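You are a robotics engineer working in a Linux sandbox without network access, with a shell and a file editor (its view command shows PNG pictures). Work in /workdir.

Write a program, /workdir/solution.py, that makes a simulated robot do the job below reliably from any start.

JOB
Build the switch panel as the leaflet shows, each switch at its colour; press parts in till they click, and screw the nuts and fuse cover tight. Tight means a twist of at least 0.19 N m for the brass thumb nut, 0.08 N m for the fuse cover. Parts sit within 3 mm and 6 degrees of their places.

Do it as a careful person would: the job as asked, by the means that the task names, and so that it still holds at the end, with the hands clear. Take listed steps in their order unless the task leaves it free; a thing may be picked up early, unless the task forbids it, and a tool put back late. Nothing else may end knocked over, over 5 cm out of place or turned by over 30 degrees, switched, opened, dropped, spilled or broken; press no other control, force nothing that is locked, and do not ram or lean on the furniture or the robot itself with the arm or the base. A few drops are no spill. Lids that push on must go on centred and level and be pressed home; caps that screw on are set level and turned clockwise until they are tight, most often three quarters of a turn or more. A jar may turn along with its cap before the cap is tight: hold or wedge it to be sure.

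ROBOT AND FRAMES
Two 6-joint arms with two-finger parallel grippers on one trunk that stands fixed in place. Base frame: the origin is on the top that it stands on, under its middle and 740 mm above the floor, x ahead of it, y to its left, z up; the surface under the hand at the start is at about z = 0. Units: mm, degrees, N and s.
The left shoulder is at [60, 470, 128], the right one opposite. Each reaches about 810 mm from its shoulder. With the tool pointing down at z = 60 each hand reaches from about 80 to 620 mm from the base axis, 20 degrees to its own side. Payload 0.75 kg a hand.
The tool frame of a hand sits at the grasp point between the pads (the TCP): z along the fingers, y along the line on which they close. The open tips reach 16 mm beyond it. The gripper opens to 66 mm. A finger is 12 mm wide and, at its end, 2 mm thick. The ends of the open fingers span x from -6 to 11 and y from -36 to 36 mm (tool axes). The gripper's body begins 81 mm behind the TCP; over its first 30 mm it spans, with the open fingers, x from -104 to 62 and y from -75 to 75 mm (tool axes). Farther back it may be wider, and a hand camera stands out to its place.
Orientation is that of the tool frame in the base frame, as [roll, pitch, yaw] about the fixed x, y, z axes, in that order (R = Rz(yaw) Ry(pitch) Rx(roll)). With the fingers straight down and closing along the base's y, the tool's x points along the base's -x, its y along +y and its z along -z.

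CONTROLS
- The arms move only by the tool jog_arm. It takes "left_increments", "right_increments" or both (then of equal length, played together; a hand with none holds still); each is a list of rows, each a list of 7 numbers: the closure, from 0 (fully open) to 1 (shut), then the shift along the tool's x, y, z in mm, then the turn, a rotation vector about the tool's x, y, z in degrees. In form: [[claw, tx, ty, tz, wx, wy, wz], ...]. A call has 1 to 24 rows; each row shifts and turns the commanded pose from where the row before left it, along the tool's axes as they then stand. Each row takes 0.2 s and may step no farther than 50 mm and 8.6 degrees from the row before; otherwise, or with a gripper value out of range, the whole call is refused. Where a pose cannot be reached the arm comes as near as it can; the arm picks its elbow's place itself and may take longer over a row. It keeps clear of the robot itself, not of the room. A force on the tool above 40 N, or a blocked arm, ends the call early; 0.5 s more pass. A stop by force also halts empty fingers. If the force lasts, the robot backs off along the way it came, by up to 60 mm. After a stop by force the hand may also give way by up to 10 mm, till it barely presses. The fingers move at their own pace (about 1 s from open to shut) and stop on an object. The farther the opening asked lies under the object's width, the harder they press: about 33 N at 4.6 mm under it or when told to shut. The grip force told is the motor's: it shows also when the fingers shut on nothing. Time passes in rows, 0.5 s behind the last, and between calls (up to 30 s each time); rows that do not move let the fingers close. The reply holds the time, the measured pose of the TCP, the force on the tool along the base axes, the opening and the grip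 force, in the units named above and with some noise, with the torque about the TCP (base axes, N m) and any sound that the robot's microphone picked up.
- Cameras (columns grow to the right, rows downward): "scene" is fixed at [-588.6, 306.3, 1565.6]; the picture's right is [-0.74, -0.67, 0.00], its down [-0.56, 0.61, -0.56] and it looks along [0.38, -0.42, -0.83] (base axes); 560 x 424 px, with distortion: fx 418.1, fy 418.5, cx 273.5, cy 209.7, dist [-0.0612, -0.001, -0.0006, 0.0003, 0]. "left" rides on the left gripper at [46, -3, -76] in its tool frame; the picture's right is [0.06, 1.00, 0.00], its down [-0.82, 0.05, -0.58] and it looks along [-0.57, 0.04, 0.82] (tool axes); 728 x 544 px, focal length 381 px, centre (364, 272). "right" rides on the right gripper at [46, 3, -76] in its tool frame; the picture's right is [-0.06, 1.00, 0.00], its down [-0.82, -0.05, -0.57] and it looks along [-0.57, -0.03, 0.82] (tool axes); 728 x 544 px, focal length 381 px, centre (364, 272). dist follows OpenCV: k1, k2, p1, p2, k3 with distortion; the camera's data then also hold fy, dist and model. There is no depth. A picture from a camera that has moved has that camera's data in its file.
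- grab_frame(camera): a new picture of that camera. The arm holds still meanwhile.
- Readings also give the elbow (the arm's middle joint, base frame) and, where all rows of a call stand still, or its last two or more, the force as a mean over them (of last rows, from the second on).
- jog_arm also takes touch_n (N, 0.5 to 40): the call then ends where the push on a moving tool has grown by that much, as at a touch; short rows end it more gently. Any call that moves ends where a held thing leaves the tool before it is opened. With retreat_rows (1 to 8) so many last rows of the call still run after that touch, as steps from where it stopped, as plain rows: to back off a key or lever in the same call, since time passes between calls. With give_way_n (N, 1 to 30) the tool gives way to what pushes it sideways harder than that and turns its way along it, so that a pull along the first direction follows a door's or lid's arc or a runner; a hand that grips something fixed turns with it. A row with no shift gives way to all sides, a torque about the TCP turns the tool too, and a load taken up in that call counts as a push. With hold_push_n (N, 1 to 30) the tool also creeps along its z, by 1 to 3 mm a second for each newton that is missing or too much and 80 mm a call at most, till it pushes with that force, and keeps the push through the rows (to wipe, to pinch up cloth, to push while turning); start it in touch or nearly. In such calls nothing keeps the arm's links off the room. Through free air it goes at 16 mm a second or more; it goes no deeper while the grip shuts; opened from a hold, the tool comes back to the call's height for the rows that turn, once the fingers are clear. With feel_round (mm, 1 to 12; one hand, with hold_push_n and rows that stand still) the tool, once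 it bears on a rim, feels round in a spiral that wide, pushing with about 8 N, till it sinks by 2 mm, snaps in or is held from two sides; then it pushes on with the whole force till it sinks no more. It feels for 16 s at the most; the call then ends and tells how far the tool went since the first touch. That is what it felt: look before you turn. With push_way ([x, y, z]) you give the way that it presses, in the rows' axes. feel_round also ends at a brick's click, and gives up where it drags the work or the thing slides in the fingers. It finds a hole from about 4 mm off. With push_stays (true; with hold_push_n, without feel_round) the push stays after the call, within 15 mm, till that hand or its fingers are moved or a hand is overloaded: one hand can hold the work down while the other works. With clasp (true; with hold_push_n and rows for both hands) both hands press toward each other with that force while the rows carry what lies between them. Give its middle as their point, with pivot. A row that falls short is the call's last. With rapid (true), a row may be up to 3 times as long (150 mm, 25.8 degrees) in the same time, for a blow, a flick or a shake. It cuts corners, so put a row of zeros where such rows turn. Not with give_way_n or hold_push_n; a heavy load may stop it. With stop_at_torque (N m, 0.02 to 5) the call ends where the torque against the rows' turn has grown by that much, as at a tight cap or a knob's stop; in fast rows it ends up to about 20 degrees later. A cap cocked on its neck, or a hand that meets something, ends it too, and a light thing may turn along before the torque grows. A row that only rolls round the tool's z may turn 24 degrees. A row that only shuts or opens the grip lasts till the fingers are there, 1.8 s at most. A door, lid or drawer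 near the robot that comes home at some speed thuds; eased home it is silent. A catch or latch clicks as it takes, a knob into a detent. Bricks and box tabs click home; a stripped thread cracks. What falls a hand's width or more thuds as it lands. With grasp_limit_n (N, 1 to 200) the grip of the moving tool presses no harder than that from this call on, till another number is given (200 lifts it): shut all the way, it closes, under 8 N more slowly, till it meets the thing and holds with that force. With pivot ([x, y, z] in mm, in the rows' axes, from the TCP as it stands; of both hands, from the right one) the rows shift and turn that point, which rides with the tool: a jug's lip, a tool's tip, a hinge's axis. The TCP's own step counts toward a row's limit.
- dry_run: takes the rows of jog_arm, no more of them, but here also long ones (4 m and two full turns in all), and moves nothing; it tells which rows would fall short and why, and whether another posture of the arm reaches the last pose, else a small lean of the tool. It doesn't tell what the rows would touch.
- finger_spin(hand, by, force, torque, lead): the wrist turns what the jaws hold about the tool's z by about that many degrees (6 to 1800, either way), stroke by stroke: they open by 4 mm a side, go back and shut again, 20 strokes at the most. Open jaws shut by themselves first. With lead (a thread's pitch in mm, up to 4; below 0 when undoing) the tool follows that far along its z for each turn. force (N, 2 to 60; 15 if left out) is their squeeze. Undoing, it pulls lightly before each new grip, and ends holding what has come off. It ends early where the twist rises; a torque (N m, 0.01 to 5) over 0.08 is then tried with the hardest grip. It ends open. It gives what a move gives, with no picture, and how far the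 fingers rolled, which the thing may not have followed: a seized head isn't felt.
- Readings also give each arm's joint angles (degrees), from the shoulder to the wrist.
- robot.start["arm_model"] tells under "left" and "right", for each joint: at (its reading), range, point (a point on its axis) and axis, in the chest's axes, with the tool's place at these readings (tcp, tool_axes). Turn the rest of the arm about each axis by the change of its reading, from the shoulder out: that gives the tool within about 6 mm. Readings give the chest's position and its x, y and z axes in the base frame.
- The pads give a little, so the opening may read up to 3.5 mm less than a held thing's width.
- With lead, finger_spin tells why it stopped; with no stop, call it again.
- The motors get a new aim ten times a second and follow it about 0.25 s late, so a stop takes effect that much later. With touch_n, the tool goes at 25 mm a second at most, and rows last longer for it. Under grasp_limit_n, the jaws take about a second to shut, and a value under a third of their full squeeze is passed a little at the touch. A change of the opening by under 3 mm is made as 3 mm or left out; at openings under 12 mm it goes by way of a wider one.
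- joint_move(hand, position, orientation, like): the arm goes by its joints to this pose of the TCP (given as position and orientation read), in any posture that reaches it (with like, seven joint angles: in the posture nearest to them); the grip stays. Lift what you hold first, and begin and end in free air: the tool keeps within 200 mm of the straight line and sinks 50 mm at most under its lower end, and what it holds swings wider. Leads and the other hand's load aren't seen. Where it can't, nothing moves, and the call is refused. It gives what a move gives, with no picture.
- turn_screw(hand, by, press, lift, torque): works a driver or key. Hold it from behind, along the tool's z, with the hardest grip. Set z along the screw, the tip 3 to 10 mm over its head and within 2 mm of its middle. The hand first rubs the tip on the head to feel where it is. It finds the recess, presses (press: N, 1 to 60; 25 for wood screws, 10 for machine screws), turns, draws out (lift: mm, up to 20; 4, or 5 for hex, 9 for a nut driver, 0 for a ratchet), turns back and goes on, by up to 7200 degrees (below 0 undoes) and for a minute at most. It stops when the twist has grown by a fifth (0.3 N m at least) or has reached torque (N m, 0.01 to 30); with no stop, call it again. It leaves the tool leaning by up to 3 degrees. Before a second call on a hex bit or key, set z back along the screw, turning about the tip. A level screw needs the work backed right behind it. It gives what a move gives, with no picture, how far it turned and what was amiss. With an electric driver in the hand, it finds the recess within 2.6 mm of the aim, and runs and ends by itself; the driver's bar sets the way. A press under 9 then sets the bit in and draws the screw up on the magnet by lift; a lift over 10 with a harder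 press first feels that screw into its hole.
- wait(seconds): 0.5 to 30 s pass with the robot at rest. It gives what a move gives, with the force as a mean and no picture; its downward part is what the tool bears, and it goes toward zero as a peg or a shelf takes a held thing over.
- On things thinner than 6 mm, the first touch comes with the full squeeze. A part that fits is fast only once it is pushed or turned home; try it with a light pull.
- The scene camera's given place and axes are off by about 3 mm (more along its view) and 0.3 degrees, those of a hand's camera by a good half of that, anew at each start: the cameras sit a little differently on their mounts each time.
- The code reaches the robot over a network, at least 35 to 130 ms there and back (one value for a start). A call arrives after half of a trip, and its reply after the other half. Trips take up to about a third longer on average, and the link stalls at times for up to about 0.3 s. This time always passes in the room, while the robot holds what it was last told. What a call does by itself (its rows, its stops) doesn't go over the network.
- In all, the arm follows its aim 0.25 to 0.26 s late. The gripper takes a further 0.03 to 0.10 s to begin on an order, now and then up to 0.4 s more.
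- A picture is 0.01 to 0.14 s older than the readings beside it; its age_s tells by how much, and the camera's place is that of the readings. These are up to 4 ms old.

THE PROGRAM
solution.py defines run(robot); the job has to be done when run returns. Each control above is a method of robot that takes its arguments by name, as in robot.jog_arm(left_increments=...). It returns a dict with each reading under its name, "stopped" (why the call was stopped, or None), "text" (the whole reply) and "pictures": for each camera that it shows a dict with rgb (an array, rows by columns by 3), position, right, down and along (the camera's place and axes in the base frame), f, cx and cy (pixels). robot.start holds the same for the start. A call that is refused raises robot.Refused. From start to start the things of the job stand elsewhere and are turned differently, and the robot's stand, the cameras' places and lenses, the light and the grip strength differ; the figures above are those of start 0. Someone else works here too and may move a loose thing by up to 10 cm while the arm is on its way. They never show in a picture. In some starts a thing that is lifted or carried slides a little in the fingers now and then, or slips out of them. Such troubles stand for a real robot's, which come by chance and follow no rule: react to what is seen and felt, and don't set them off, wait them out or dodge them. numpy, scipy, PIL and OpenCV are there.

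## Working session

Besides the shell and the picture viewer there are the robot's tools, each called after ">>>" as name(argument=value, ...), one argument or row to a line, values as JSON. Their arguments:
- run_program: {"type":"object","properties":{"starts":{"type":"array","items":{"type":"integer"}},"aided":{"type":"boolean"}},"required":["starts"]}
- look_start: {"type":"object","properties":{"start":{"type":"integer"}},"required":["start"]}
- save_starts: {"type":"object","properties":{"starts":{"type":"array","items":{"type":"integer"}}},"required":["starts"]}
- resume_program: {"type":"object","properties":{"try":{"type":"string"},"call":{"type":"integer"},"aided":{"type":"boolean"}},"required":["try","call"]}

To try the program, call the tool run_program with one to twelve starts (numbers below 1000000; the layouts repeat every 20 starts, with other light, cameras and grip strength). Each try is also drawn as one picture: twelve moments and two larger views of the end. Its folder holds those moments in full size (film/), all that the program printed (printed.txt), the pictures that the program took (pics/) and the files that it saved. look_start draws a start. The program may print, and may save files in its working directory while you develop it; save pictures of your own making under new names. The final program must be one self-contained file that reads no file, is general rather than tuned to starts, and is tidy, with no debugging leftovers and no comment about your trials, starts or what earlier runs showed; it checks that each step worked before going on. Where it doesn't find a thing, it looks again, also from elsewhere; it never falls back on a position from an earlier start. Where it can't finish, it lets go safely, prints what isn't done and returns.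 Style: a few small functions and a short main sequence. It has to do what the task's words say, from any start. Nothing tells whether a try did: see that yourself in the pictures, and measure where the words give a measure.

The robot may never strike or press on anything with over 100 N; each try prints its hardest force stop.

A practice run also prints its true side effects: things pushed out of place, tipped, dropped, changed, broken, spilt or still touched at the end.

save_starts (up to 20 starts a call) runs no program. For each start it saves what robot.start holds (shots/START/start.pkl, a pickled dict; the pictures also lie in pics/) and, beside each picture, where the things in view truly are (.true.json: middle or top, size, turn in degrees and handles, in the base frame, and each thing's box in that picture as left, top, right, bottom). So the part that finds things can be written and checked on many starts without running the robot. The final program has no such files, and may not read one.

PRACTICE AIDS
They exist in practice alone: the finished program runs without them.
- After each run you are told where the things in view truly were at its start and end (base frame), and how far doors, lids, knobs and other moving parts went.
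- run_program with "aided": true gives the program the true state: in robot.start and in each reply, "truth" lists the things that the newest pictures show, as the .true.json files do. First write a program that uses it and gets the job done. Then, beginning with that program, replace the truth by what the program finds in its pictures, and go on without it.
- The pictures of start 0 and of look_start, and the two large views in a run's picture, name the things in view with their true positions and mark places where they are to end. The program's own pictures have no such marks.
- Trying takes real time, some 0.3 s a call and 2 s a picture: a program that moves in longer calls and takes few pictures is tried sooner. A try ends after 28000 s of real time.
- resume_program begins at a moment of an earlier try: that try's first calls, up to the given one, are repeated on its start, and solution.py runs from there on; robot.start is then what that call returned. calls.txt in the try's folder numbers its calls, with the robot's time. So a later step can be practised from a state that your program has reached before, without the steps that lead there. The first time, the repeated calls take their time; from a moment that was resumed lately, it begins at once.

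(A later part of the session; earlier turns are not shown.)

```bash
cd /workdir; cat src/a_*.py src/b_*.py src/c_*.py src/d_*.py
```

```text
import contextlib
import copy
import itertools

import cv2
import numpy as np
from scipy.spatial.transform import Rotation

X, Y, Z = np.eye(3)
DOWN = np.diag([-1.0, 1.0, -1.0])


# ---------------------------------------------------------------- poses

def rot(vector):
    """Rotation matrix of a rotation vector in degrees."""
    return cv2.Rodrigues(np.radians(np.asarray(vector, float)))[0]


def rotvec(matrix):
    return Rotation.from_matrix(matrix[:3, :3]).as_rotvec(degrees=True)


def frame(position=(0, 0, 0), axes=np.eye(3)):
    pose = np.eye(4)
    pose[:3, :3], pose[:3, 3] = axes, position
    return pose


def inv(pose):
    return frame(-pose[:3, :3].T @ pose[:3, 3], pose[:3, :3].T)


def apply(pose, points):
    return np.asarray(points, float) @ pose[:3, :3].T + pose[:3, 3]


def shifted(pose, by):
    return frame(pose[:3, 3] + by, pose[:3, :3])


def nudged(pose, twist):
    """The pose shifted by twist[:3] and turned about its own origin by twist[3:]."""
    return frame(pose[:3, 3] + twist[:3], rot(twist[3:]) @ pose[:3, :3])


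def twist_between(pose, goal):
    return np.r_[goal[:3, 3] - pose[:3, 3], rotvec(goal[:3, :3] @ pose[:3, :3].T)]


def norm(vectors):
    return np.linalg.norm(vectors, axis=-1)


def unit(vectors):
    return vectors / np.maximum(norm(vectors), 1e-9)[..., None]


def angle(a, b):
    return np.degrees(np.arccos(np.clip(unit(a) @ unit(b), -1, 1)))


def swing(a, b):
    """The shortest rotation that takes direction a to direction b."""
    return rot(unit(np.cross(a, b)) * angle(a, b))


def first(items):
    return items[0]


# ---------------------------------------------------------------- shapes

class Shape:
    """Upright boxes and tubes, with the edges that a camera sees on them."""

    def __init__(self):
        self.edges = np.zeros((0, 6))
        self.boxes, self.tubes = [], []

    def line(self, a, b):
        step = np.subtract(b, a)
        count = int(norm(step) / 1.2 + 1.37)
        points = a + np.outer((np.arange(count) + 0.5) / count, step)
        self.edges = np.vstack([self.edges, np.c_[points, np.tile(unit(step), (count, 1))]])
        return self

    def rect(self, x, y, size_x, size_y, z):
        corners = [(x + i * size_x / 2, y + j * size_y / 2, z) for i, j in ((1, 1), (1, -1), (-1, -1), (-1, 1))]
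        for i in range(4):
            self.line(corners[i - 1], corners[i])
        return self

    def ring(self, x, y, diameter, z):
        turn = np.linspace(0, 2 * np.pi, int(diameter * 3 + 8.37), endpoint=False)
        out = np.c_[np.cos(turn), np.sin(turn), 0 * turn]
        self.edges = np.vstack([self.edges, np.c_[out * diameter / 2 + (x, y, z), np.cross(Z, out)]])
        return self

    def solid(self, x, y, size_x, size_y, foot, top):
        self.boxes.append(np.array([[x - size_x / 2, y - size_y / 2, foot], [x + size_x / 2, y + size_y / 2, top]]))
        return self

    def box(self, x, y, size_x, size_y, foot, top, all_edges=False):
        self.solid(x, y, size_x, size_y, foot, top).rect(x, y, size_x, size_y, top)
        if all_edges:
            self.rect(x, y, size_x, size_y, foot)
            for i, j in itertools.product((-0.5, 0.5), repeat=2):
                self.line((x + i * size_x, y + j * size_y, foot), (x + i * size_x, y + j * size_y, top))
        return self

    def tube(self, x, y, diameter, foot, top, all_edges=True):
        self.tubes.append((x, y, diameter / 2, foot, top))
        if all_edges:
            self.ring(x, y, diameter, foot)
        return self.ring(x, y, diameter, top)

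    def cone(self, foot_diameter, top_diameter, height):
        for low in (0, 1 / 3, 2 / 3):
            diameter = foot_diameter + (top_diameter - foot_diameter) * (low + 1 / 6)
            self.tubes.append((0, 0, diameter / 2, low * height, min((low + 1 / 3) * height, height - 0.8)))
        return self.ring(0, 0, foot_diameter, 0).ring(0, 0, top_diameter, height)

    def outline(self, eye):
        """Edge points and their directions, with the flanks of the tubes as seen from eye."""
        parts = [self.edges]
        for x, y, radius, foot, top in self.tubes:
            half = np.arccos(radius / max(np.hypot(eye[0] - x, eye[1] - y), radius))
            heights = np.linspace(foot + 0.5, top - 0.5, int(top - foot + 0.63))
            for turn in np.arctan2(eye[1] - y, eye[0] - x) + np.array([half, -half]):
                flank = np.tile([x + radius * np.cos(turn), y + radius * np.sin(turn), 0, *Z], (len(heights), 1))
                flank[:, 2] = heights
                parts.append(flank)
        return np.vstack(parts)

    def hides(self, eye, points, skin=0.15):
        """Which of the points the shape, shrunk by skin, hides from eye."""
        rays = (points - eye + 1e-9).T
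        hidden = np.zeros(len(points), bool)
        for low, high in self.boxes:
            a, b = (low + skin - eye)[:, None] / rays, (high - skin - eye)[:, None] / rays
            hidden |= np.minimum(a, b).max(0, initial=0) < np.maximum(a, b).min(0, initial=1)
        for x, y, radius, foot, top in self.tubes:
            offset, square = eye[:2] - (x, y), rays[0] ** 2 + rays[1] ** 2
            middle = -(offset @ rays[:2]) / square
            half = np.sqrt(np.maximum(middle ** 2 - (offset @ offset - (radius - skin) ** 2) / square, 0))
            a, b = (foot + skin - eye[2]) / rays[2], (top - skin - eye[2]) / rays[2]
            enter, leave = np.maximum(middle - half, np.minimum(a, b)), np.minimum(middle + half, np.maximum(a, b))
            hidden |= np.maximum(enter, 0) < np.minimum(leave, 1)
        return hidden

    def distance(self, points):
        """The least distance from the points to the shape; negative inside it."""
        gaps = [np.maximum(low - points, points - high) for low, high in self.boxes]
        gaps += [np.c_[norm(points[:, :2] - (x, y)) - radius, np.maximum(foot - points[:, 2], points[:, 2] - top)]
                 for x, y, radius, foot, top in self.tubes]
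        return min((norm(np.maximum(gap, 0)) + np.minimum(gap.max(1), 0)).min(initial=1e3) for gap in gaps)

    def hulls(self):
        """The corner points of each solid."""
        turn = np.arange(16) * np.pi / 8
        return [np.array(list(itertools.product(*box.T))) for box in self.boxes] + [
            np.array([(x + radius * np.cos(a), y + radius * np.sin(a), z) for a in turn for z in (foot, top)])
            for x, y, radius, foot, top in self.tubes]


# Sections through a finger in the tool frame: x from and to, y from and to (from the opening outward), z.
FINGER = np.array([(-1.5, 8.3, 0, 2.5, 16), (-10.7, 15, 2.5, 13, -10), (-21.3, 22, 4.2, 24, -40),
                   (-27, 29, 5, 25, -49), (-27, 27, 7, 25, -70)])


def finger_hulls(gap):
    return [np.array([(x, side * (y + gap / 2), row[4]) for row in FINGER[i:i + 2] for x in row[:2] for y in row[2:4]])
            for side in (1, -1) for i in range(len(FINGER) - 1)]


def finger_edges(gap):
    shape = Shape()
    for side in (1, -1):
        far, near, back, outer, outer_back = (np.array(
            [(-1.5, 0, 16), (8.3, 0, 16), (-21.3, 5.4, -40), (8.3, 2.55, 16), (13.7, 12.9, -10)]
        ) + Y * gap / 2) * (1, side, 1)
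        shape.line(far, near).line(far, back).line(outer, outer_back)
    return shape


def grid(*axes):
    return np.array(list(itertools.product(*axes)), float)


def hand_points(gap):
    """Points on the fingers, the gripper's body and the camera, in the tool frame."""
    sections = np.vstack([np.linspace(a, b, 5) for a, b in zip(FINGER, FINGER[1:])])
    finger = np.vstack([grid(np.linspace(*row[:2], 3), row[2:4] + gap / 2, row[4:]) for row in sections])
    return np.vstack([finger, finger * (1, -1, 1), grid((-25, 35), np.linspace(-75, 75, 7), (-81,)),
                      grid((62,), (-20, 0, 20), (-72, -100)), grid((-104, -65), (-25, 0, 25), (-100, -150))])


def board_shape():
    shape = Shape().box(0, 0, 320, 720, 0, 15).box(-60, 265, 40, 140, 15, 33).box(-110, -240, 40, 90, 15, 30.8)
    for side in (1, -1):
        shape.box(-65, side * 147.7, 36, 13.8, 15, 21).box(50, side * 115, 50, 10, 15, 37)
        for x in (-100, -30):
            shape.box(x, side * 98.3, 13.5, 30, 15, 21)
    return shape


def housing_shape():
    shape = Shape().rect(0, 0, 58, 280, 38).rect(0, 0, 40, 244, 38).solid(0, 0, 58, 280, 0, 11)
    for side in (1, -1):
        shape.solid(side * 24.5, 0, 9, 280, 0, 38).solid(0, side * 131, 58, 18, 0, 38)
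        shape.tube(0, side * 131, 4, 38, 53, False)
        for y in (97.5, 42.5, 15.5, -23.5, -48.5, -79.5):
            shape.line((-19, y + side * 1.5, 11), (19, y + side * 1.5, 11))
    return shape


def fascia_shape():
    shape = Shape().box(0, 0, 58, 280, 0, 6, True).tube(0, -86, 14, 6, 14).ring(0, -86, 6.4, 14)
    for y in (96, 64, 32):
        shape.ring(0, y, 19.4, 6).rect(20, y, 8, 22, 6)
    for y, diameter in ((131, 5.1), (-4, 6.9), (-42, 21.9), (-131, 5.1)):
        shape.ring(0, y, diameter, 6)
    return shape.solid(0, -86, 10, 10, -14, 0)


# ---------------------------------------------------------------- the kit

WORK_DISTANCE = 320
BOARD_TOP = 15
BOARD_HALF = np.array([160, 360])
SWITCH_POCKETS = ((-60, 215, 19), (-60, 265, 19), (-60, 315, 19))
SWITCH_HOLES = (96, 64, 32)


class Thing:
    def __init__(self, name, shape, pose=None):
        self.name, self.shape, self.pose = name, shape, pose

    def at(self, pose):
        return Thing(self.name, self.shape, pose)

    def hulls(self):
        return [apply(self.pose, hull) for hull in self.shape.hulls()]


class Part(Thing):
    """A part of the panel. Its origin is the middle of its foot.

    seat: where it belongs, along and above its host. entry: how far above that it first meets the panel.
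    grip: the height down to which the fingers take it. lean: how far they may lean while they put it in.
    pressed: the opening and the height at which they press it home. pocket: where the board has a place for it.
    """

    def __init__(self, name, shape, host, seat, entry, grip, pressed=None, lean=20,
                 snaps=False, torque=0, tone=None, pocket=None):
        super().__init__(name, shape, frame(pocket) if pocket else None)
        self.host, self.offset, self.entry, self.grip = host, frame((0, *seat)), entry, grip
        self.pressed, self.lean, self.snaps, self.torque, self.tone = pressed, lean, snaps, torque, tone
        self.corners = np.vstack(shape.hulls())
        self.size, self.round = np.ptp(self.corners, axis=0), not shape.boxes
        self.middle = Z * min(self.corners[:, 2].max() / 2, 16)
        self.started = min(entry - 2, 7.5)
        self.fast, self.fitted, self.tried_grips = False, False, []

    @property
    def seat(self):
        return self.host.pose @ self.offset

    @property
    def centre(self):
        return apply(self.pose, self.middle)

    @property
    def proud(self):
        """How far the part stands above its seat; infinite where it does not stand over it."""
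        local = inv(self.seat) @ self.pose
        square = self.round or abs(local[0, 1]) < 0.1
        return local[2, 3] if square and norm(apply(local, self.middle)[:2]) < 2.8 and local[2, 2] > 0.99 else np.inf

    @property
    def home(self):
        """Whether the part is down in its seat and, if it is of that kind, has clicked or come tight."""
        return self.proud < 2.2 if self.fast else self.proud < 1.3 and not (self.snaps or self.torque)


def kit(housing):
    """The parts in the leaflet's order."""
    block = Shape().box(0, 0, 37.5, 25.7, 0, 10.5, True)
    for x, y in grid((-12.2, 0, 12.2), (-6.3, 6.3)):
        block.ring(x, y, 4.6, 10.5)
    unit_box = Shape().box(0, 0, 37.3, 33.3, 0, 22, True).tube(0, 0, 9, 22, 24, False).tube(0, 0, 6, 24, 50.7, False)
    driver = Shape().box(0, 0, 37.6, 49.6, 0, 14, True)
    for y in range(-16, 17, 4):
        driver.rect(0, y, 26, 1.5, 14)
    nut = Shape().tube(0, 0, 13.7, 0, 4).tube(0, 0, 23.8, 4, 13).ring(0, 0, 4.8, 13).ring(0, 0, 4.8, 0)
    switch = Shape().tube(0, 0, 19, 7, 20).tube(0, 0, 22.9, 20, 21.8).tube(0, 0, 15.8, 21.8, 25)
    knob = Shape().cone(24.4, 21.3, 16).ring(0, 0, 6.2, 0)
    outlet = Shape().tube(0, 0, 21.8, 0, 17.8).tube(0, 0, 27.9, 17.8, 20.8).tube(0, 0, 13.6, 20.8, 24.2)
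    fuse = Shape().tube(0, 0, 5.9, 0, 32).ring(0, 0, 5.9, 26).ring(0, 0, 5.9, 6)
    cover = Shape().cone(22.4, 20.4, 19.8).ring(0, 0, 14.6, 0)
    dimmer = Part("dimmer", unit_box, housing, (-4, 6), 5, 8, (18, 22), tone="dark")
    fascia = Part("fascia", fascia_shape(), housing, (0, 38), 19, -3.5, (24, 6), 40, pocket=(50, 0, 37))
    return [Part("terminal block", block, housing, (-64, 6), 5, 4.5, (6, 10.5), snaps=True, tone="warm"),
            dimmer,
            Part("LED driver", driver, housing, (70, 6), 5, 5.5, (18, 14), tone="light"),
            fascia,
            Part("left nut", nut, housing, (131, 44), 9, 3, lean=0, torque=0.19, tone="warm"),
            Part("right nut", nut, housing, (-131, 44), 9, 3, lean=0, torque=0.19, tone="warm"),
            *(Part(colour + " switch", switch, fascia, (hole, -14), 13, 16.5, (4, 25), 50, True, pocket=pocket)
              for colour, hole, pocket in zip(("red", "green", "blue"), SWITCH_HOLES, SWITCH_POCKETS)),
            Part("knob", knob, dimmer, (0, 39), 12, 4, (4, 16), snaps=True, tone="light"),
            Part("outlet", outlet.ring(0, 0, 5.5, 24.2), fascia, (-42, -12), 18, 14.5, (4, 24), snaps=True,
                 tone="light", pocket=(-110, -215, 21)),
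            Part("fuse", fuse, fascia, (-86, -11), 25, 21, (0, 32), 50, pocket=(-110, -268, 19)),
            Part("fuse cover", cover, fascia, (-86, 6), 16, 6, lean=0, torque=0.08, tone="dark")]


# ---------------------------------------------------------------- pictures

class View:
    """A hand camera's picture, its pose over the board and what the fingers leave free of it."""

    def __init__(self, picture, joints, mount, gap):
        self.image = cv2.GaussianBlur(picture["rgb"].astype(np.float32), (0, 0), 0.7)
        self.focal, self.centre = picture["f"], np.array([picture["cx"], picture["cy"]]) - 0.5
        self.joints, self.camera = joints, mount
        self.free, self.between_fingers = (np.pad(~self.cover(finger_hulls(gap), margin)[4:-4, 4:-4], 4) for margin in (5, 2))

    def project(self, points):
        local = apply(inv(self.camera), points)
        return local[..., :2] / np.maximum(local[..., 2:], 1) * self.focal + self.centre

    def pixel(self, uv):
        rows, columns = self.image.shape[:2]
        return np.clip(uv[..., 1] + 0.5, 0, rows - 1).astype(int), np.clip(uv[..., 0] + 0.5, 0, columns - 1).astype(int)

    def cover(self, hulls, margin=0):
        """The pixels that convex solids cover."""
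        mask = np.zeros(self.image.shape[:2], np.uint8)
        for hull in hulls:
            if apply(inv(self.camera), hull)[:, 2].max() > 5:
                cv2.fillConvexPoly(mask, cv2.convexHull(self.project(hull).round().astype(np.int32)), 1)
        return cv2.dilate(mask, np.ones((2 * margin + 1,) * 2)) > 0

    def shows(self, points, blockers=()):
        seen = self.free[self.pixel(self.project(points))]
        for thing in blockers:
            into = inv(thing.pose)
            seen[seen] = ~thing.shape.hides(apply(into, self.camera[:3, 3]), apply(into, points[seen]))
        return seen

    def edges(self, shape, pose, blockers=(), spacing=3):
        """The visible edge points of a shape: in space, in the picture, and their normals there."""
        eye = apply(inv(pose), self.camera[:3, 3])
        edges = shape.outline(eye)
        edges = edges[self.shows(apply(pose, edges[:, :3]), blockers)]
        edges = edges[~shape.hides(eye, edges[:, :3])]
        uv = self.project(apply(pose, edges[:, :3]))
        _, kept = np.unique(uv // spacing @ (1, 1000), return_index=True)
        along = unit(self.project(apply(pose, edges[kept, :3] + 0.1 * edges[kept, 3:])) - uv[kept])
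        return apply(pose, edges[kept, :3]), uv[kept], along[:, ::-1] * (-1, 1)

    def steps(self, uv, normals, reach):
        """Where the colour steps along each normal, how clearly (0 to 1), and whether glare hides all there."""
        offsets = np.arange(-reach - 2, reach + 3)
        lines = uv[:, None] + offsets[:, None] * normals[:, None]
        along = (normals[:, ::-1] * (1, -1))[:, None]
        profile = sum(cv2.remap(self.image, np.float32(lines + side * along), None, cv2.INTER_LINEAR,
                                borderMode=cv2.BORDER_REPLICATE) for side in (-1.5, 0, 1.5)) / 3
        slope = norm(profile[:, 2:] - profile[:, :-2])
        before, here, after = slope[:, :-2], slope[:, 1:-1], slope[:, 2:]
        places = offsets[2:-2] + np.clip(0.5 * (before - after) / np.minimum(before - 2 * here + after, -1e-6), -1, 1)
        glare = np.clip((profile[:, 2:-2].max(2) - 225) / 25, 0, 1)
        contrast = (here / (0.07 * norm(profile[:, 2:-2]) * (1 - 0.8 * glare) + 5)) ** 2
        burnt = profile[:, reach:-reach].min((1, 2)) > 243
        return places, (here >= before) * (here > after) * contrast / (contrast + 1), burnt

    def gradients(self):
        """The structure tensor (xx, yy, xy) of the picture, scaled so that any clear edge counts as 1."""
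        level = np.log(cv2.GaussianBlur(self.image, (0, 0), 1) + 25)
        dx, dy = cv2.Sobel(level, -1, 1, 0), cv2.Sobel(level, -1, 0, 1)
        tensor = np.array([np.einsum("ijk,ijk->ij", a, b) for a, b in ((dx, dx), (dy, dy), (dx, dy))])
        return tensor / (tensor[0] + tensor[1] + 0.1) * self.free

    def edge_map(self, blur):
        """For eight directions of the normal: how much more edge lies near each pixel than around it."""
        xx, yy, xy = self.gradients()
        layers = [np.maximum((xx - yy) * np.cos(turn) + 2 * xy * np.sin(turn), 0)
                  for turn in np.arange(8, dtype=np.float32) * np.pi / 4]
        return self.free * np.array([cv2.GaussianBlur(edge, (0, 0), blur) - 0.6 * cv2.blur(edge, (8 * blur + 1,) * 2)
                                     for edge in layers])

    def zoomed(self, point, half=100, mm_per_pixel=0.7):
        """The part of the view around a point, at a set scale."""
        view = copy.copy(self)
        view.focal = apply(inv(self.camera), point)[2] / mm_per_pixel
        scale = view.focal / self.focal
        warp = np.c_[np.eye(2) * scale, half - scale * self.project(point)]
        view.centre = warp @ np.r_[self.centre, 1]
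        view.image = cv2.warpAffine(self.image, warp, (2 * half,) * 2, borderMode=cv2.BORDER_REPLICATE)
        view.free = cv2.warpAffine(np.float32(self.free), warp, (2 * half,) * 2) > 0.9
        return view


def direction_index(normals):
    return np.round(np.arctan2(normals[..., 1], normals[..., 0]) / np.pi * 8).astype(int) % 8


class Fit:
    """Moves things together about a pivot until their edges lie on edges of the views."""

    def __init__(self, views, things, pivot, covariance, blockers=(), widths=(5, 2.5, 1.2), twist=np.zeros(6)):
        self.views, self.things, self.pivot, self.twist = views, things, frame(pivot), twist
        self.blockers = list(dict.fromkeys([*things, *blockers]))
        self.quality, self.count, self.information = 0, 0, np.zeros((6, 6))
        prior = np.linalg.inv(covariance)
        for width in widths:
            found = list(self.measure(int(2.5 * width + 2)))
            if found:
                self.solve(*map(np.vstack, zip(*found)), width, prior)

    @property
    def motion(self):
        return nudged(self.pivot, self.twist) @ inv(self.pivot)

    @property
    def evidence(self):
        return (self.quality - 0.35) * self.count

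    def measure(self, reach):
        for view, thing in itertools.product(self.views, self.things):
            others = [other.at(self.motion @ other.pose) if other in self.things else other
                      for other in self.blockers if other is not thing]
            points, uv, normals = view.edges(thing.shape, self.motion @ thing.pose, others)
            if len(points):
                by_shift = np.array([((view.project(points + 0.01 * axis) - uv) * normals).sum(1) * 100
                                     for axis in (X, Y, Z)]).T
                by_turn = np.radians(np.cross(points - self.pivot[:3, 3] - self.twist[:3], by_shift))
                places, clarity, burnt = view.steps(uv, normals, reach)
                if not burnt.all():
                    yield np.c_[by_shift, by_turn][~burnt], places[~burnt], clarity[~burnt]

    def solve(self, slopes, places, clarity, width, prior):
        change = np.zeros(6)
        for _ in range(6):
            weights = clarity * np.exp(-0.5 * ((places - (slopes @ change)[:, None]) / width) ** 2)
            total = weights.sum(1) + 1e-9
            trust = total / (total + 0.3) / (1.5 * width) ** 2
            self.information = slopes.T @ (slopes * trust[:, None])
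            pull = slopes.T @ (trust * (weights * places).sum(1) / total) - prior @ self.twist
            change = np.linalg.solve(self.information + prior, pull)
        self.twist = self.twist + change
        self.quality, self.count = weights.max(1).mean(), len(slopes)


def spread(shift, turn):
    """Covariance of a twist from its standard deviations in mm and degrees."""
    return np.diag(np.r_[np.ones(3) * shift, np.ones(3) * turn] ** 2)


def wide_fit(view, things, pivot, covariance, blockers, seed=0):
    """A fit for when the things may lie far from where they are expected in the picture."""
    edges = []
    for thing in things:
        eye = apply(inv(thing.pose), view.camera[:3, 3])
        outline = thing.shape.outline(eye)
        outline = outline[~thing.shape.hides(eye, outline[:, :3])]
        edges += list(np.c_[apply(thing.pose, outline[:, :3]), outline[:, 3:] @ thing.pose[:3, :3].T])
    edges = np.array(edges[::len(edges) // 400 + 1])
    points, directions = np.float32(edges[:, :3] - pivot), edges[:, 3:]
    along = view.project(edges[:, :3] + directions) - view.project(edges[:, :3])
    layers, edge_map = direction_index(along[:, ::-1] * (-1, 1)), view.edge_map(4)

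    def score(twists):
        turns = np.float32(Rotation.from_rotvec(-twists[:, 3:], degrees=True).as_matrix())
        uv = view.project(points @ turns + (pivot + twists[:, None, :3]))
        return edge_map[(layers, *view.pixel(uv))].sum(1)

    random = np.random.default_rng(seed)
    twists = np.zeros((1, 6))
    for count, scale, kept in ((6000, 1, 100), (30, 0.25, 40), (50, 0.1, 12), (80, 0.04, 3)):
        twists = np.repeat(twists, count, 0)
        twists += scale * random.multivariate_normal(np.zeros(6), covariance, len(twists))
        scores = np.concatenate([score(batch) for batch in np.array_split(twists, 30)])
        twists = twists[np.argsort(-scores)[:kept]]
    fits = [Fit([view], things, pivot, covariance, blockers, (8, 5, 3, 2, 1.2), twist) for twist in twists]
    return max(fits, key=lambda fit: fit.evidence)
```

```bash
cd /workdir; cat src/e_*.py src/f_*.py src/g_*.py
```

```text
# ---------------------------------------------------------------- arms

class Trouble(Exception):
    """A step did not work out and may be tried again."""


class Stuck(Exception):
    """The job cannot go on."""


class Chain:
    """The geometry of one arm, and its calibration against the board. Joint angles are in degrees."""

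    def __init__(self, start, side):
        model = start["arm_model"][side]
        points = np.array(model["point"]) + start["chest position"]
        self.shoulder, self.sign = points[1], np.sign(model["axis"][0][2])
        upper = points[3] - points[1]
        self.upper, self.fore = norm(upper), norm(points[5] - points[3])
        self.hand = norm(np.subtract(model["tcp"], model["point"][5]))
        outward = rot(Z * self.sign * model["at"][0]) @ X
        self.crank = np.degrees(np.arctan2(upper @ outward, upper[2])) - model["at"][1]
        self.limits = np.delete(model["range"], 2, 0) + (4.0, -4.0)
        self.limits[2, 0], self.limits[3], self.limits[4, 0] = self.crank + 23, (-110, 110), 10
        self.reported_mount = inv(self.read_pose(start, side)) @ self.camera_pose(start["pictures"][side])
        self.mount = self.reported_mount
        # The base's twist in the board frame, the joints' offsets and the twist of the camera on its mount.
        self.errors = np.r_[-X * WORK_DISTANCE, np.zeros(15)]
        self.doubt = np.diag(np.r_[60, 60, 5, 0.5, 0.5, 3, 1.5, 1, 1.5, 4, 4, 4, [0.5] * 3, [0.25] * 3] ** 2)

    @staticmethod
    def read_pose(reply, side):
        axes = Rotation.from_euler("xyz", reply[side + "_orientation"], degrees=True).as_matrix()
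        return frame(reply[side + "_position"], axes)

    @staticmethod
    def camera_pose(picture):
        axes = np.transpose([picture["right"], picture["down"], picture["along"]])
        return frame(picture["position"], Rotation.from_matrix(axes).as_matrix())

    def forward(self, joints):
        """The tool's pose as the robot reads it."""
        upper = rot(Z * self.sign * joints[0]) @ rot(Y * (joints[1] + self.crank))
        fore = upper @ rot(Y * (joints[2] - self.crank))
        hand = fore @ rot(Z * self.sign * joints[3]) @ rot(Y * joints[4]) @ rot(Z * self.sign * joints[5])
        return frame(self.shoulder + self.upper * upper[:, 2] + self.fore * fore[:, 2] + self.hand * hand[:, 2], hand)

    def inverse(self, pose):
        wrist = pose[:3, 3] - self.hand * pose[:3, 2] - self.shoulder
        bend = np.arccos(np.clip((wrist @ wrist - self.upper ** 2 - self.fore ** 2) / (2 * self.upper * self.fore), -1, 1))
        lean = np.arctan2(norm(wrist[:2]), wrist[2])
        lean -= np.arctan2(self.fore * np.sin(bend), self.upper + self.fore * np.cos(bend))
        bearing, lean, bend = np.degrees([np.arctan2(wrist[1], wrist[0]), lean, bend])
        hand = (rot(Z * bearing) @ rot(Y * (lean + bend))).T @ pose[:3, :3]
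        roll, spin = np.degrees([np.arctan2(hand[1, 2], hand[0, 2]), np.arctan2(hand[2, 1], -hand[2, 0])])
        return np.array([self.sign * bearing, lean - self.crank, bend + self.crank,
                         self.sign * roll, angle(hand[:, 2], Z), self.sign * spin])

    def tool_at(self, joints, errors=None):
        """The tool's true pose in the board frame."""
        errors = self.errors if errors is None else errors
        return nudged(frame(), errors[:6]) @ self.forward(joints + errors[6:12])

    def camera_at(self, joints, errors=None):
        errors = self.errors if errors is None else errors
        return self.tool_at(joints, errors) @ nudged(self.mount, errors[12:])

    def joints_for(self, pose):
        return self.inverse(inv(nudged(frame(), self.errors[:6])) @ pose) - self.errors[6:12]

    def leeway(self, pose):
        """By how many degrees the joints stay within their limits at this pose."""
        joints = self.joints_for(pose)
        return min((joints - self.limits[:, 0]).min(), (self.limits[:, 1] - joints).min())

    def reaches(self, point):
        return self.leeway(frame((*point[:2], 85), DOWN)) > 0

    def jacobian(self, joints):
        pose = self.tool_at(joints)
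        return np.array([twist_between(pose, self.tool_at(joints + 0.01 * axis)) * 100 for axis in np.eye(6)]).T

    @property
    def foot(self):
        return apply(nudged(frame(), self.errors[:6]), self.shoulder * (1, 1, 0))

    def find_mount(self, picture, gap):
        """Correct the camera's place on the hand by where its picture shows the fingers."""
        view = View(picture, None, self.reported_mount, gap)
        view.free[4:-4, 4:-4] = True
        fingers = [Thing("fingers", finger_edges(gap), frame())]
        fit = max((Fit([view], fingers, 16 * Z, spread(3, 0.01), widths=(6, 3, 1.2), twist=np.r_[shift, np.zeros(4)])
                   for shift in grid((-3, 0, 3), (-3, 0, 3))), key=lambda fit: fit.quality)
        if fit.quality > 0.68:
            self.mount = inv(fit.motion) @ self.reported_mount

    def calibrate(self, view, landmarks, blockers):
        """Place the view by the landmarks it shows, and refine the arm's errors with it (a Kalman step).

        Where they do not fit, the board may have slid: it is sought farther and farther off.
        """
        view.camera = self.camera_at(view.joints)
        pivot = view.camera[:3, 3]
        slopes = np.array([twist_between(view.camera, self.camera_at(view.joints, self.errors + 0.01 * axis)) * -100
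                           for axis in np.eye(18)]).T
        trials = []
        for attempt, slide in enumerate((0.03, 2, 5, 12)):
            doubt = self.doubt + np.diag(np.r_[1, 1, 0, 0, 0, 0.05, np.zeros(12)]) * slide ** 2
            covariance = slopes @ doubt @ slopes.T + spread(0.2, 0.05)
            if attempt or np.trace(covariance[3:, 3:]) > 0.3:
                fit = wide_fit(view, landmarks, pivot, covariance, blockers, attempt)
            else:
                fit = Fit([view], landmarks, pivot, covariance, blockers, (4, 2, 1.2))
            trials.append((fit.quality - 0.1 * bool(attempt), fit, doubt, covariance))
            if fit.quality > 0.7 or fit.count < 150:
                break
        quality, fit, doubt, covariance = max(trials, key=first)
        if quality > 0.5 and fit.count > 60:
            gain, information = doubt @ slopes.T, fit.information
            self.errors = self.errors + gain @ np.linalg.solve(covariance, fit.twist)
            doubt = doubt - gain @ np.linalg.solve(information @ covariance + np.eye(6), information) @ gain.T
            self.doubt = (doubt + doubt.T) / 2
            view.camera = inv(fit.motion) @ view.camera
        return fit


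class Arm(Chain):
    """Moves one arm, allowing for the friction and softness of its joints."""

    PLAY = np.array([0.37, 0.62, 0.5, 0.17, 0.15, 0.3])
    SAG = np.array([0, 0.9, 0.5, 0, 0, 0])
    STIFFNESS = np.array([3, 5.9, 5, 1.5, 1.45, 1])

    def __init__(self, robot, side):
        super().__init__(robot.start, side)
        self.robot, self.side, self.closure = robot, side, 0.0
        self.held, self.hold, self.width, self.clicks = None, None, 0, 0
        self.note(robot.start)
        self.aim = self.joints

    @property
    def pose(self):
        return self.tool_at(self.joints)

    def note(self, reply):
        self.reply, self.gap = reply, reply[self.side + "_finger_gap"]
        self.joints = self.inverse(self.read_pose(reply, self.side))
        self.load, self.twist = reply[self.side + "_contact_force"][2], reply[self.side + "_moment"][2]
        self.clicks += any(sound in reply["text"].partition("heard:")[2] for sound in ("snap", "click"))

    def rows(self, start, aim):
        """The rows of jog_arm that take the motors from one set of joint angles to another."""
        step = inv(self.forward(start - self.SAG)) @ self.forward(aim - self.SAG)
        if norm(step[:3, 3]) > 48 or norm(rotvec(step)) > (8.4 if (aim - start)[:5].any() else 23):
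            return self.rows(start, (start + aim) / 2) + self.rows((start + aim) / 2, aim)
        return [np.r_[self.closure, step[:3, 3], rotvec(step)].tolist()]

    def jog(self, aims, **options):
        """Lead the motors through these joint angles. Tells whether they got to the end."""
        rows = [row for start, aim in zip([self.aim, *aims], aims) for row in self.rows(start, aim)]
        self.aim = aims[-1]
        for begin in range(0, len(rows), 24):
            self.note(self.robot.jog_arm(**{self.side + "_increments": rows[begin:begin + 24]}, **options))
            if self.reply["stopped"]:
                self.aim = self.joints + self.SAG
                if "stop_at_torque" in options and "torque" in self.reply["stopped"]:
                    return False
                raise Trouble(f"the {self.side} arm stopped: {self.reply['stopped']}")
        return True

    def follow(self, path, free=True):
        """Take the joints along a path, each motor leading its joint by its play. In free air, learn from the miss."""
        far = abs(np.array(path) - self.joints).max() > 8
        goal, aims, driven = self.joints, [self.aim], np.zeros(6, bool)
        for joints in path:
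            due = abs(joints - goal) > 0.06
            aims.append(np.where(due, joints + np.sign(joints - goal) * self.PLAY, aims[-1]))
            goal, driven = np.where(due, joints, goal), driven | due
        self.jog(aims[1:])
        self.aim = self.aim + free * (1 if far else 0.5) * driven * (self.joints - goal)

    def line(self, start, goal, step=25, ease=True):
        """Joint angles along a straight line, in steps of so many mm that get shorter toward the end."""
        twist = twist_between(start, goal)
        length = max(norm(twist[:3]), norm(twist[3:]) * step / 6, 0.01)
        left = [0.0]
        while left[-1] < length:
            left.append(left[-1] + (min(step, 1 + 1.2 * left[-1]) if ease else step))
        return [self.joints_for(nudged(start, twist * (1 - rest / left[-1]))) for rest in left[-2::-1]]

    def move(self, goal, step=25, free=True):
        self.follow(self.line(self.pose, goal, step), free)

    def settle(self, goal, within):
        """Bring the tool exactly over the goal; the wrist alone takes out the last millimetres."""
        for attempt in range(10):
            miss = twist_between(self.pose, goal)
            if attempt and self.load > 9:
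                return
            if norm(miss[:2]) > 3 or abs(miss[2]) > 1 + within or norm(miss[3:]) > 1 + within:
                self.move(goal)
            elif norm(miss[:2]) > within or abs(miss[5]) > within:
                self.follow([self.joints + self.wrist_step(miss[[0, 1, 5]])])
            else:
                return

    def wrist_step(self, step):
        """The change of the joints by which the wrist alone shifts the tool in x and y and turns it about z."""
        slopes = self.jacobian(self.joints)[[0, 1, 5], 3:]
        return np.r_[0, 0, 0, np.linalg.solve(slopes.T @ slopes + 0.01 * np.eye(3), slopes.T @ step)]

    def bear(self, pose, force):
        """The aim at which the tool, standing at this pose, presses straight down with that force."""
        joints = self.joints_for(pose)
        strain = -force * np.degrees(self.jacobian(joints)[2]) / 1000 / self.STIFFNESS
        return joints + strain + self.PLAY * np.tanh(strain / 0.1)

    def spun(self, turn, step):
        """The aims that turn the tool clockwise about its own axis, in steps of at most so many degrees."""
        turns = np.linspace(0, turn, int(np.ceil(abs(turn) / step + 1e-9 * (not turn))) + 1)[1:]
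        return self.aim + np.outer(turns, np.eye(6)[5] * self.sign)

    def ease_to(self, aim):
        self.jog(np.linspace(self.aim, aim, 4)[1:])

    def open(self, gap):
        self.closure = float(np.clip(1 - gap / 66, 0, 1))
        self.jog([self.aim] * 2)

    def picture(self):
        picture = self.robot.grab_frame(camera=self.side)["pictures"][self.side]
        self.joints = self.inverse(self.camera_pose(picture) @ inv(self.reported_mount))
        if self.mount is self.reported_mount:
            self.find_mount(picture, self.gap)
        return View(picture, self.joints, self.mount, self.gap)


# ---------------------------------------------------------------- the bench

# Where the left hand's camera looks in a survey (the right one's mirrors it): x, y, yaw, pitch and distance.
SURVEY = ((-20, 110, -30, 15, 340), (-20, 60, -80, 0, 250), (-30, 100, 10, -10, 220), (125, 40, -55, 25, 260),
          (125, 160, -35, 25, 260), (100, 300, 0, 25, 300), (-40, 330, 20, 25, 300), (-150, 250, -80, 25, 300),
          (-150, 80, -70, 25, 280))


def pointing(position, yaw=0, pitch=0):
    """A tool pose with the fingers down, pitched so that the camera looks more steeply, and turned."""
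    return frame(position, rot(Z * yaw) @ rot(Y * pitch) @ DOWN)


class Bench:
    """All that is known about the work, in the frame of the board: x ahead, y to the left, z up from the table."""

    def __init__(self, robot):
        self.arms = [Arm(robot, "left"), Arm(robot, "right")]
        self.board = Thing("board", board_shape(), frame())
        self.housing = Thing("housing", housing_shape(), frame((-65, 0, BOARD_TOP)))
        self.parts = kit(self.housing)
        self.fascia = next(part for part in self.parts if part.name == "fascia")
        self.busy, self.current, self.surveys = None, None, 0

    def things(self, but=None):
        held = [arm.held for arm in self.arms]
        return [self.board, self.housing] + [
            part for part in self.parts if part.pose is not None and part is not but and part not in held]

    def landmarks(self):
        return [thing for thing in (self.board, self.housing, self.fascia) if thing is not self.current]

    def vacant(self, part, pose):
        """Whether there is room for the part at this pose."""
        points = apply(pose, part.middle + 0.6 * (np.vstack([part.corners, part.middle]) - part.middle))
        return all(thing.shape.distance(apply(inv(thing.pose), points)) > 0 for thing in self.things(part))

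    def stands(self, room=0):
        """The feet of the arms, with some room around them, and the post between them."""
        shape, post = Shape(), np.mean([arm.errors[:2] for arm in self.arms], 0)
        shape.tubes = [(*arm.foot[:2], radius, 0, top) for arm in self.arms for radius, top in ((105, 30), (75 + room, 190))]
        shape.tubes += [(*post, radius, 0, top) for radius, top in ((54, 70), (42, 135), (30, 900))]
        return shape

    def gaps(self, points, but=None):
        """The distances from the points to the table, the leaflet, the robot's stands and each thing."""
        x, _, z = points.T
        gaps = [z.min(), (0.9 * np.maximum(168 + 0.45 * z - x, z - 280)).min(), self.stands(32).distance(points)]
        for thing in self.things(but):
            local = apply(inv(thing.pose), points)
            if thing in (self.board, self.housing, self.fascia) or norm(local).min() < 70:
                gaps.append(thing.shape.distance(local[local[:, 2] < 70]))
        return np.array(gaps)

    def strain(self, arm, pose, gap, but=None, hover=50):
        """How awkward a tool pose is; infinite where it cannot be reached from above or the hand would touch something."""
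        lean = angle(pose[:3, 2], -Z)
        if lean > 62 or (leeway := arm.leeway(pose)) < 0 or arm.leeway(shifted(pose, Z * hover)) < 0:
            return np.inf
        gaps = self.gaps(apply(pose, hand_points(gap)), but)
        if gaps.min() < 0.5:
            return np.inf
        wrist = arm.joints_for(pose)[[3, 5]] / (60, 130)
        return (lean / 25) ** 2 + wrist @ wrist + 3 * np.exp(-leeway / 5) + 8 * np.exp(-gaps / 3).sum()

    def route(self, arm, goal, height):
        """Joint angles for going up to that height, across and down to the goal."""
        ends = (shifted(pose, Z * max(height - pose[2, 3], 0)) for pose in (arm.pose, goal))
        a, b = (arm.joints_for(pose).clip(*arm.limits.T) for pose in ends)
        across = np.linspace(a, b, 2 + int(abs(b - a) @ (1.6, 1.3, 1.3, 0.8, 0.8, 0.8) / 7))
        return [*arm.line(arm.pose, arm.tool_at(a), ease=False), *across[1:], *arm.line(arm.tool_at(b), goal)]

    def travel(self, arm, goal):
        """Take the tool to the goal over all that stands on the table, with the other arm out of the way."""
        if self.busy not in (None, arm):
            self.park(self.busy)
        self.busy = arm
        body = hand_points(arm.gap)
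        if arm.held:
            body = np.vstack([body, *(apply(arm.hold, hull) for hull in arm.held.shape.hulls())])
        needed = min(20, *(self.gaps(apply(pose, body)).min() - 2 for pose in (arm.pose, goal)))
        for height in (0, 110, 135, 160, 200, 250):
            path = self.route(arm, goal, height)
            if all(self.gaps(apply(arm.tool_at(joints), body)).min() > needed for joints in path):
                break
        arm.follow(path)

    def park(self, arm):
        self.travel(arm, pointing(arm.foot + (240, 0, 260)))
        self.busy = None

    def look(self, arm):
        """A picture from the arm's camera, placed by the board and what stands on it."""
        view, load = arm.picture(), [arm.held.at(arm.pose @ arm.hold)] if arm.held else []
        arm.calibrate(view, self.landmarks(), self.things() + load)
        return view

    def viewpoint(self, arm, point, yaw, pitch, distance):
        """The tool pose for looking at a point from that side and distance, if the arm can take it."""
        pose = pointing(point, yaw, pitch) @ frame(-apply(arm.mount, Z * distance))
        return [pose] if arm.leeway(pose) > 2 and self.gaps(apply(pose, hand_points(66))).min() > 18 else []

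    def close_views(self, part, count):
        """Pictures of a part from sides that show much of it and lie well apart."""
        points, choices, views = apply(part.pose, (part.corners + part.middle) / 2 + 3 * Z), [], []
        for arm, yaw, pitch in itertools.product(self.arms, range(-150, 151, 15), (-10, 5, 20)):
            for pose in self.viewpoint(arm, part.centre, yaw, pitch, 180 + part.size[1] / 5):
                eye = apply(pose, arm.mount[:3, 3])
                hidden = np.any([thing.shape.hides(apply(inv(thing.pose), eye), apply(inv(thing.pose), points))
                                 for thing in self.things(part)], 0).mean()
                cost = 2 * hidden + 0.1 * self.strain(arm, pose, 66, hover=0) + abs(pitch - 10) / 100
                choices.append((cost, arm, pose, eye - part.centre))
        for _ in range(min(count, len(choices))):
            _, arm, pose, taken = min(choices, key=lambda choice: choice[0] + 0.5 * (choice[1] is not self.busy))
            self.travel(arm, pose)
            views.append(self.look(arm))
            choices = [(cost + 2 * np.exp(-angle(side, taken) / 25), *rest, side) for cost, *rest, side in choices]
        return views

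    def survey_half(self, arm):
        """Pictures of the arm's half of the table, each time from other places. They calibrate the arm, too."""
        side, views = 1 if arm.side == "left" else -1, []
        change = np.random.default_rng(self.surveys).uniform(-1, 1, (len(SURVEY), 5)) * (50, 50, 35, 8, 40)
        for x, y, yaw, pitch, distance in SURVEY + change * bool(self.surveys):
            poses = [pose for less in (0, 10, 20, 30, 45)
                     for pose in self.viewpoint(arm, (x, side * y, BOARD_TOP), side * yaw, pitch - less, distance)]
            if poses:
                self.travel(arm, poses[0])
                views.append(self.look(arm))
        arm.doubt = np.diag(np.r_[[0.5] * 12, [0.25] * 3, [0.06] * 3])
        fits = [arm.calibrate(view, self.landmarks(), self.things()) for view in views * 2]
        if sum(fit.quality > 0.55 for fit in fits) <= len(views):
            raise Stuck("the board is not to be seen")
        return views

    def survey(self):
        left, right = self.arms
        views = self.survey_half(left)
        if not self.surveys:
            right.errors[:3] = left.errors[:3]
        views += self.survey_half(right)
        self.surveys += 1
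        return views
```

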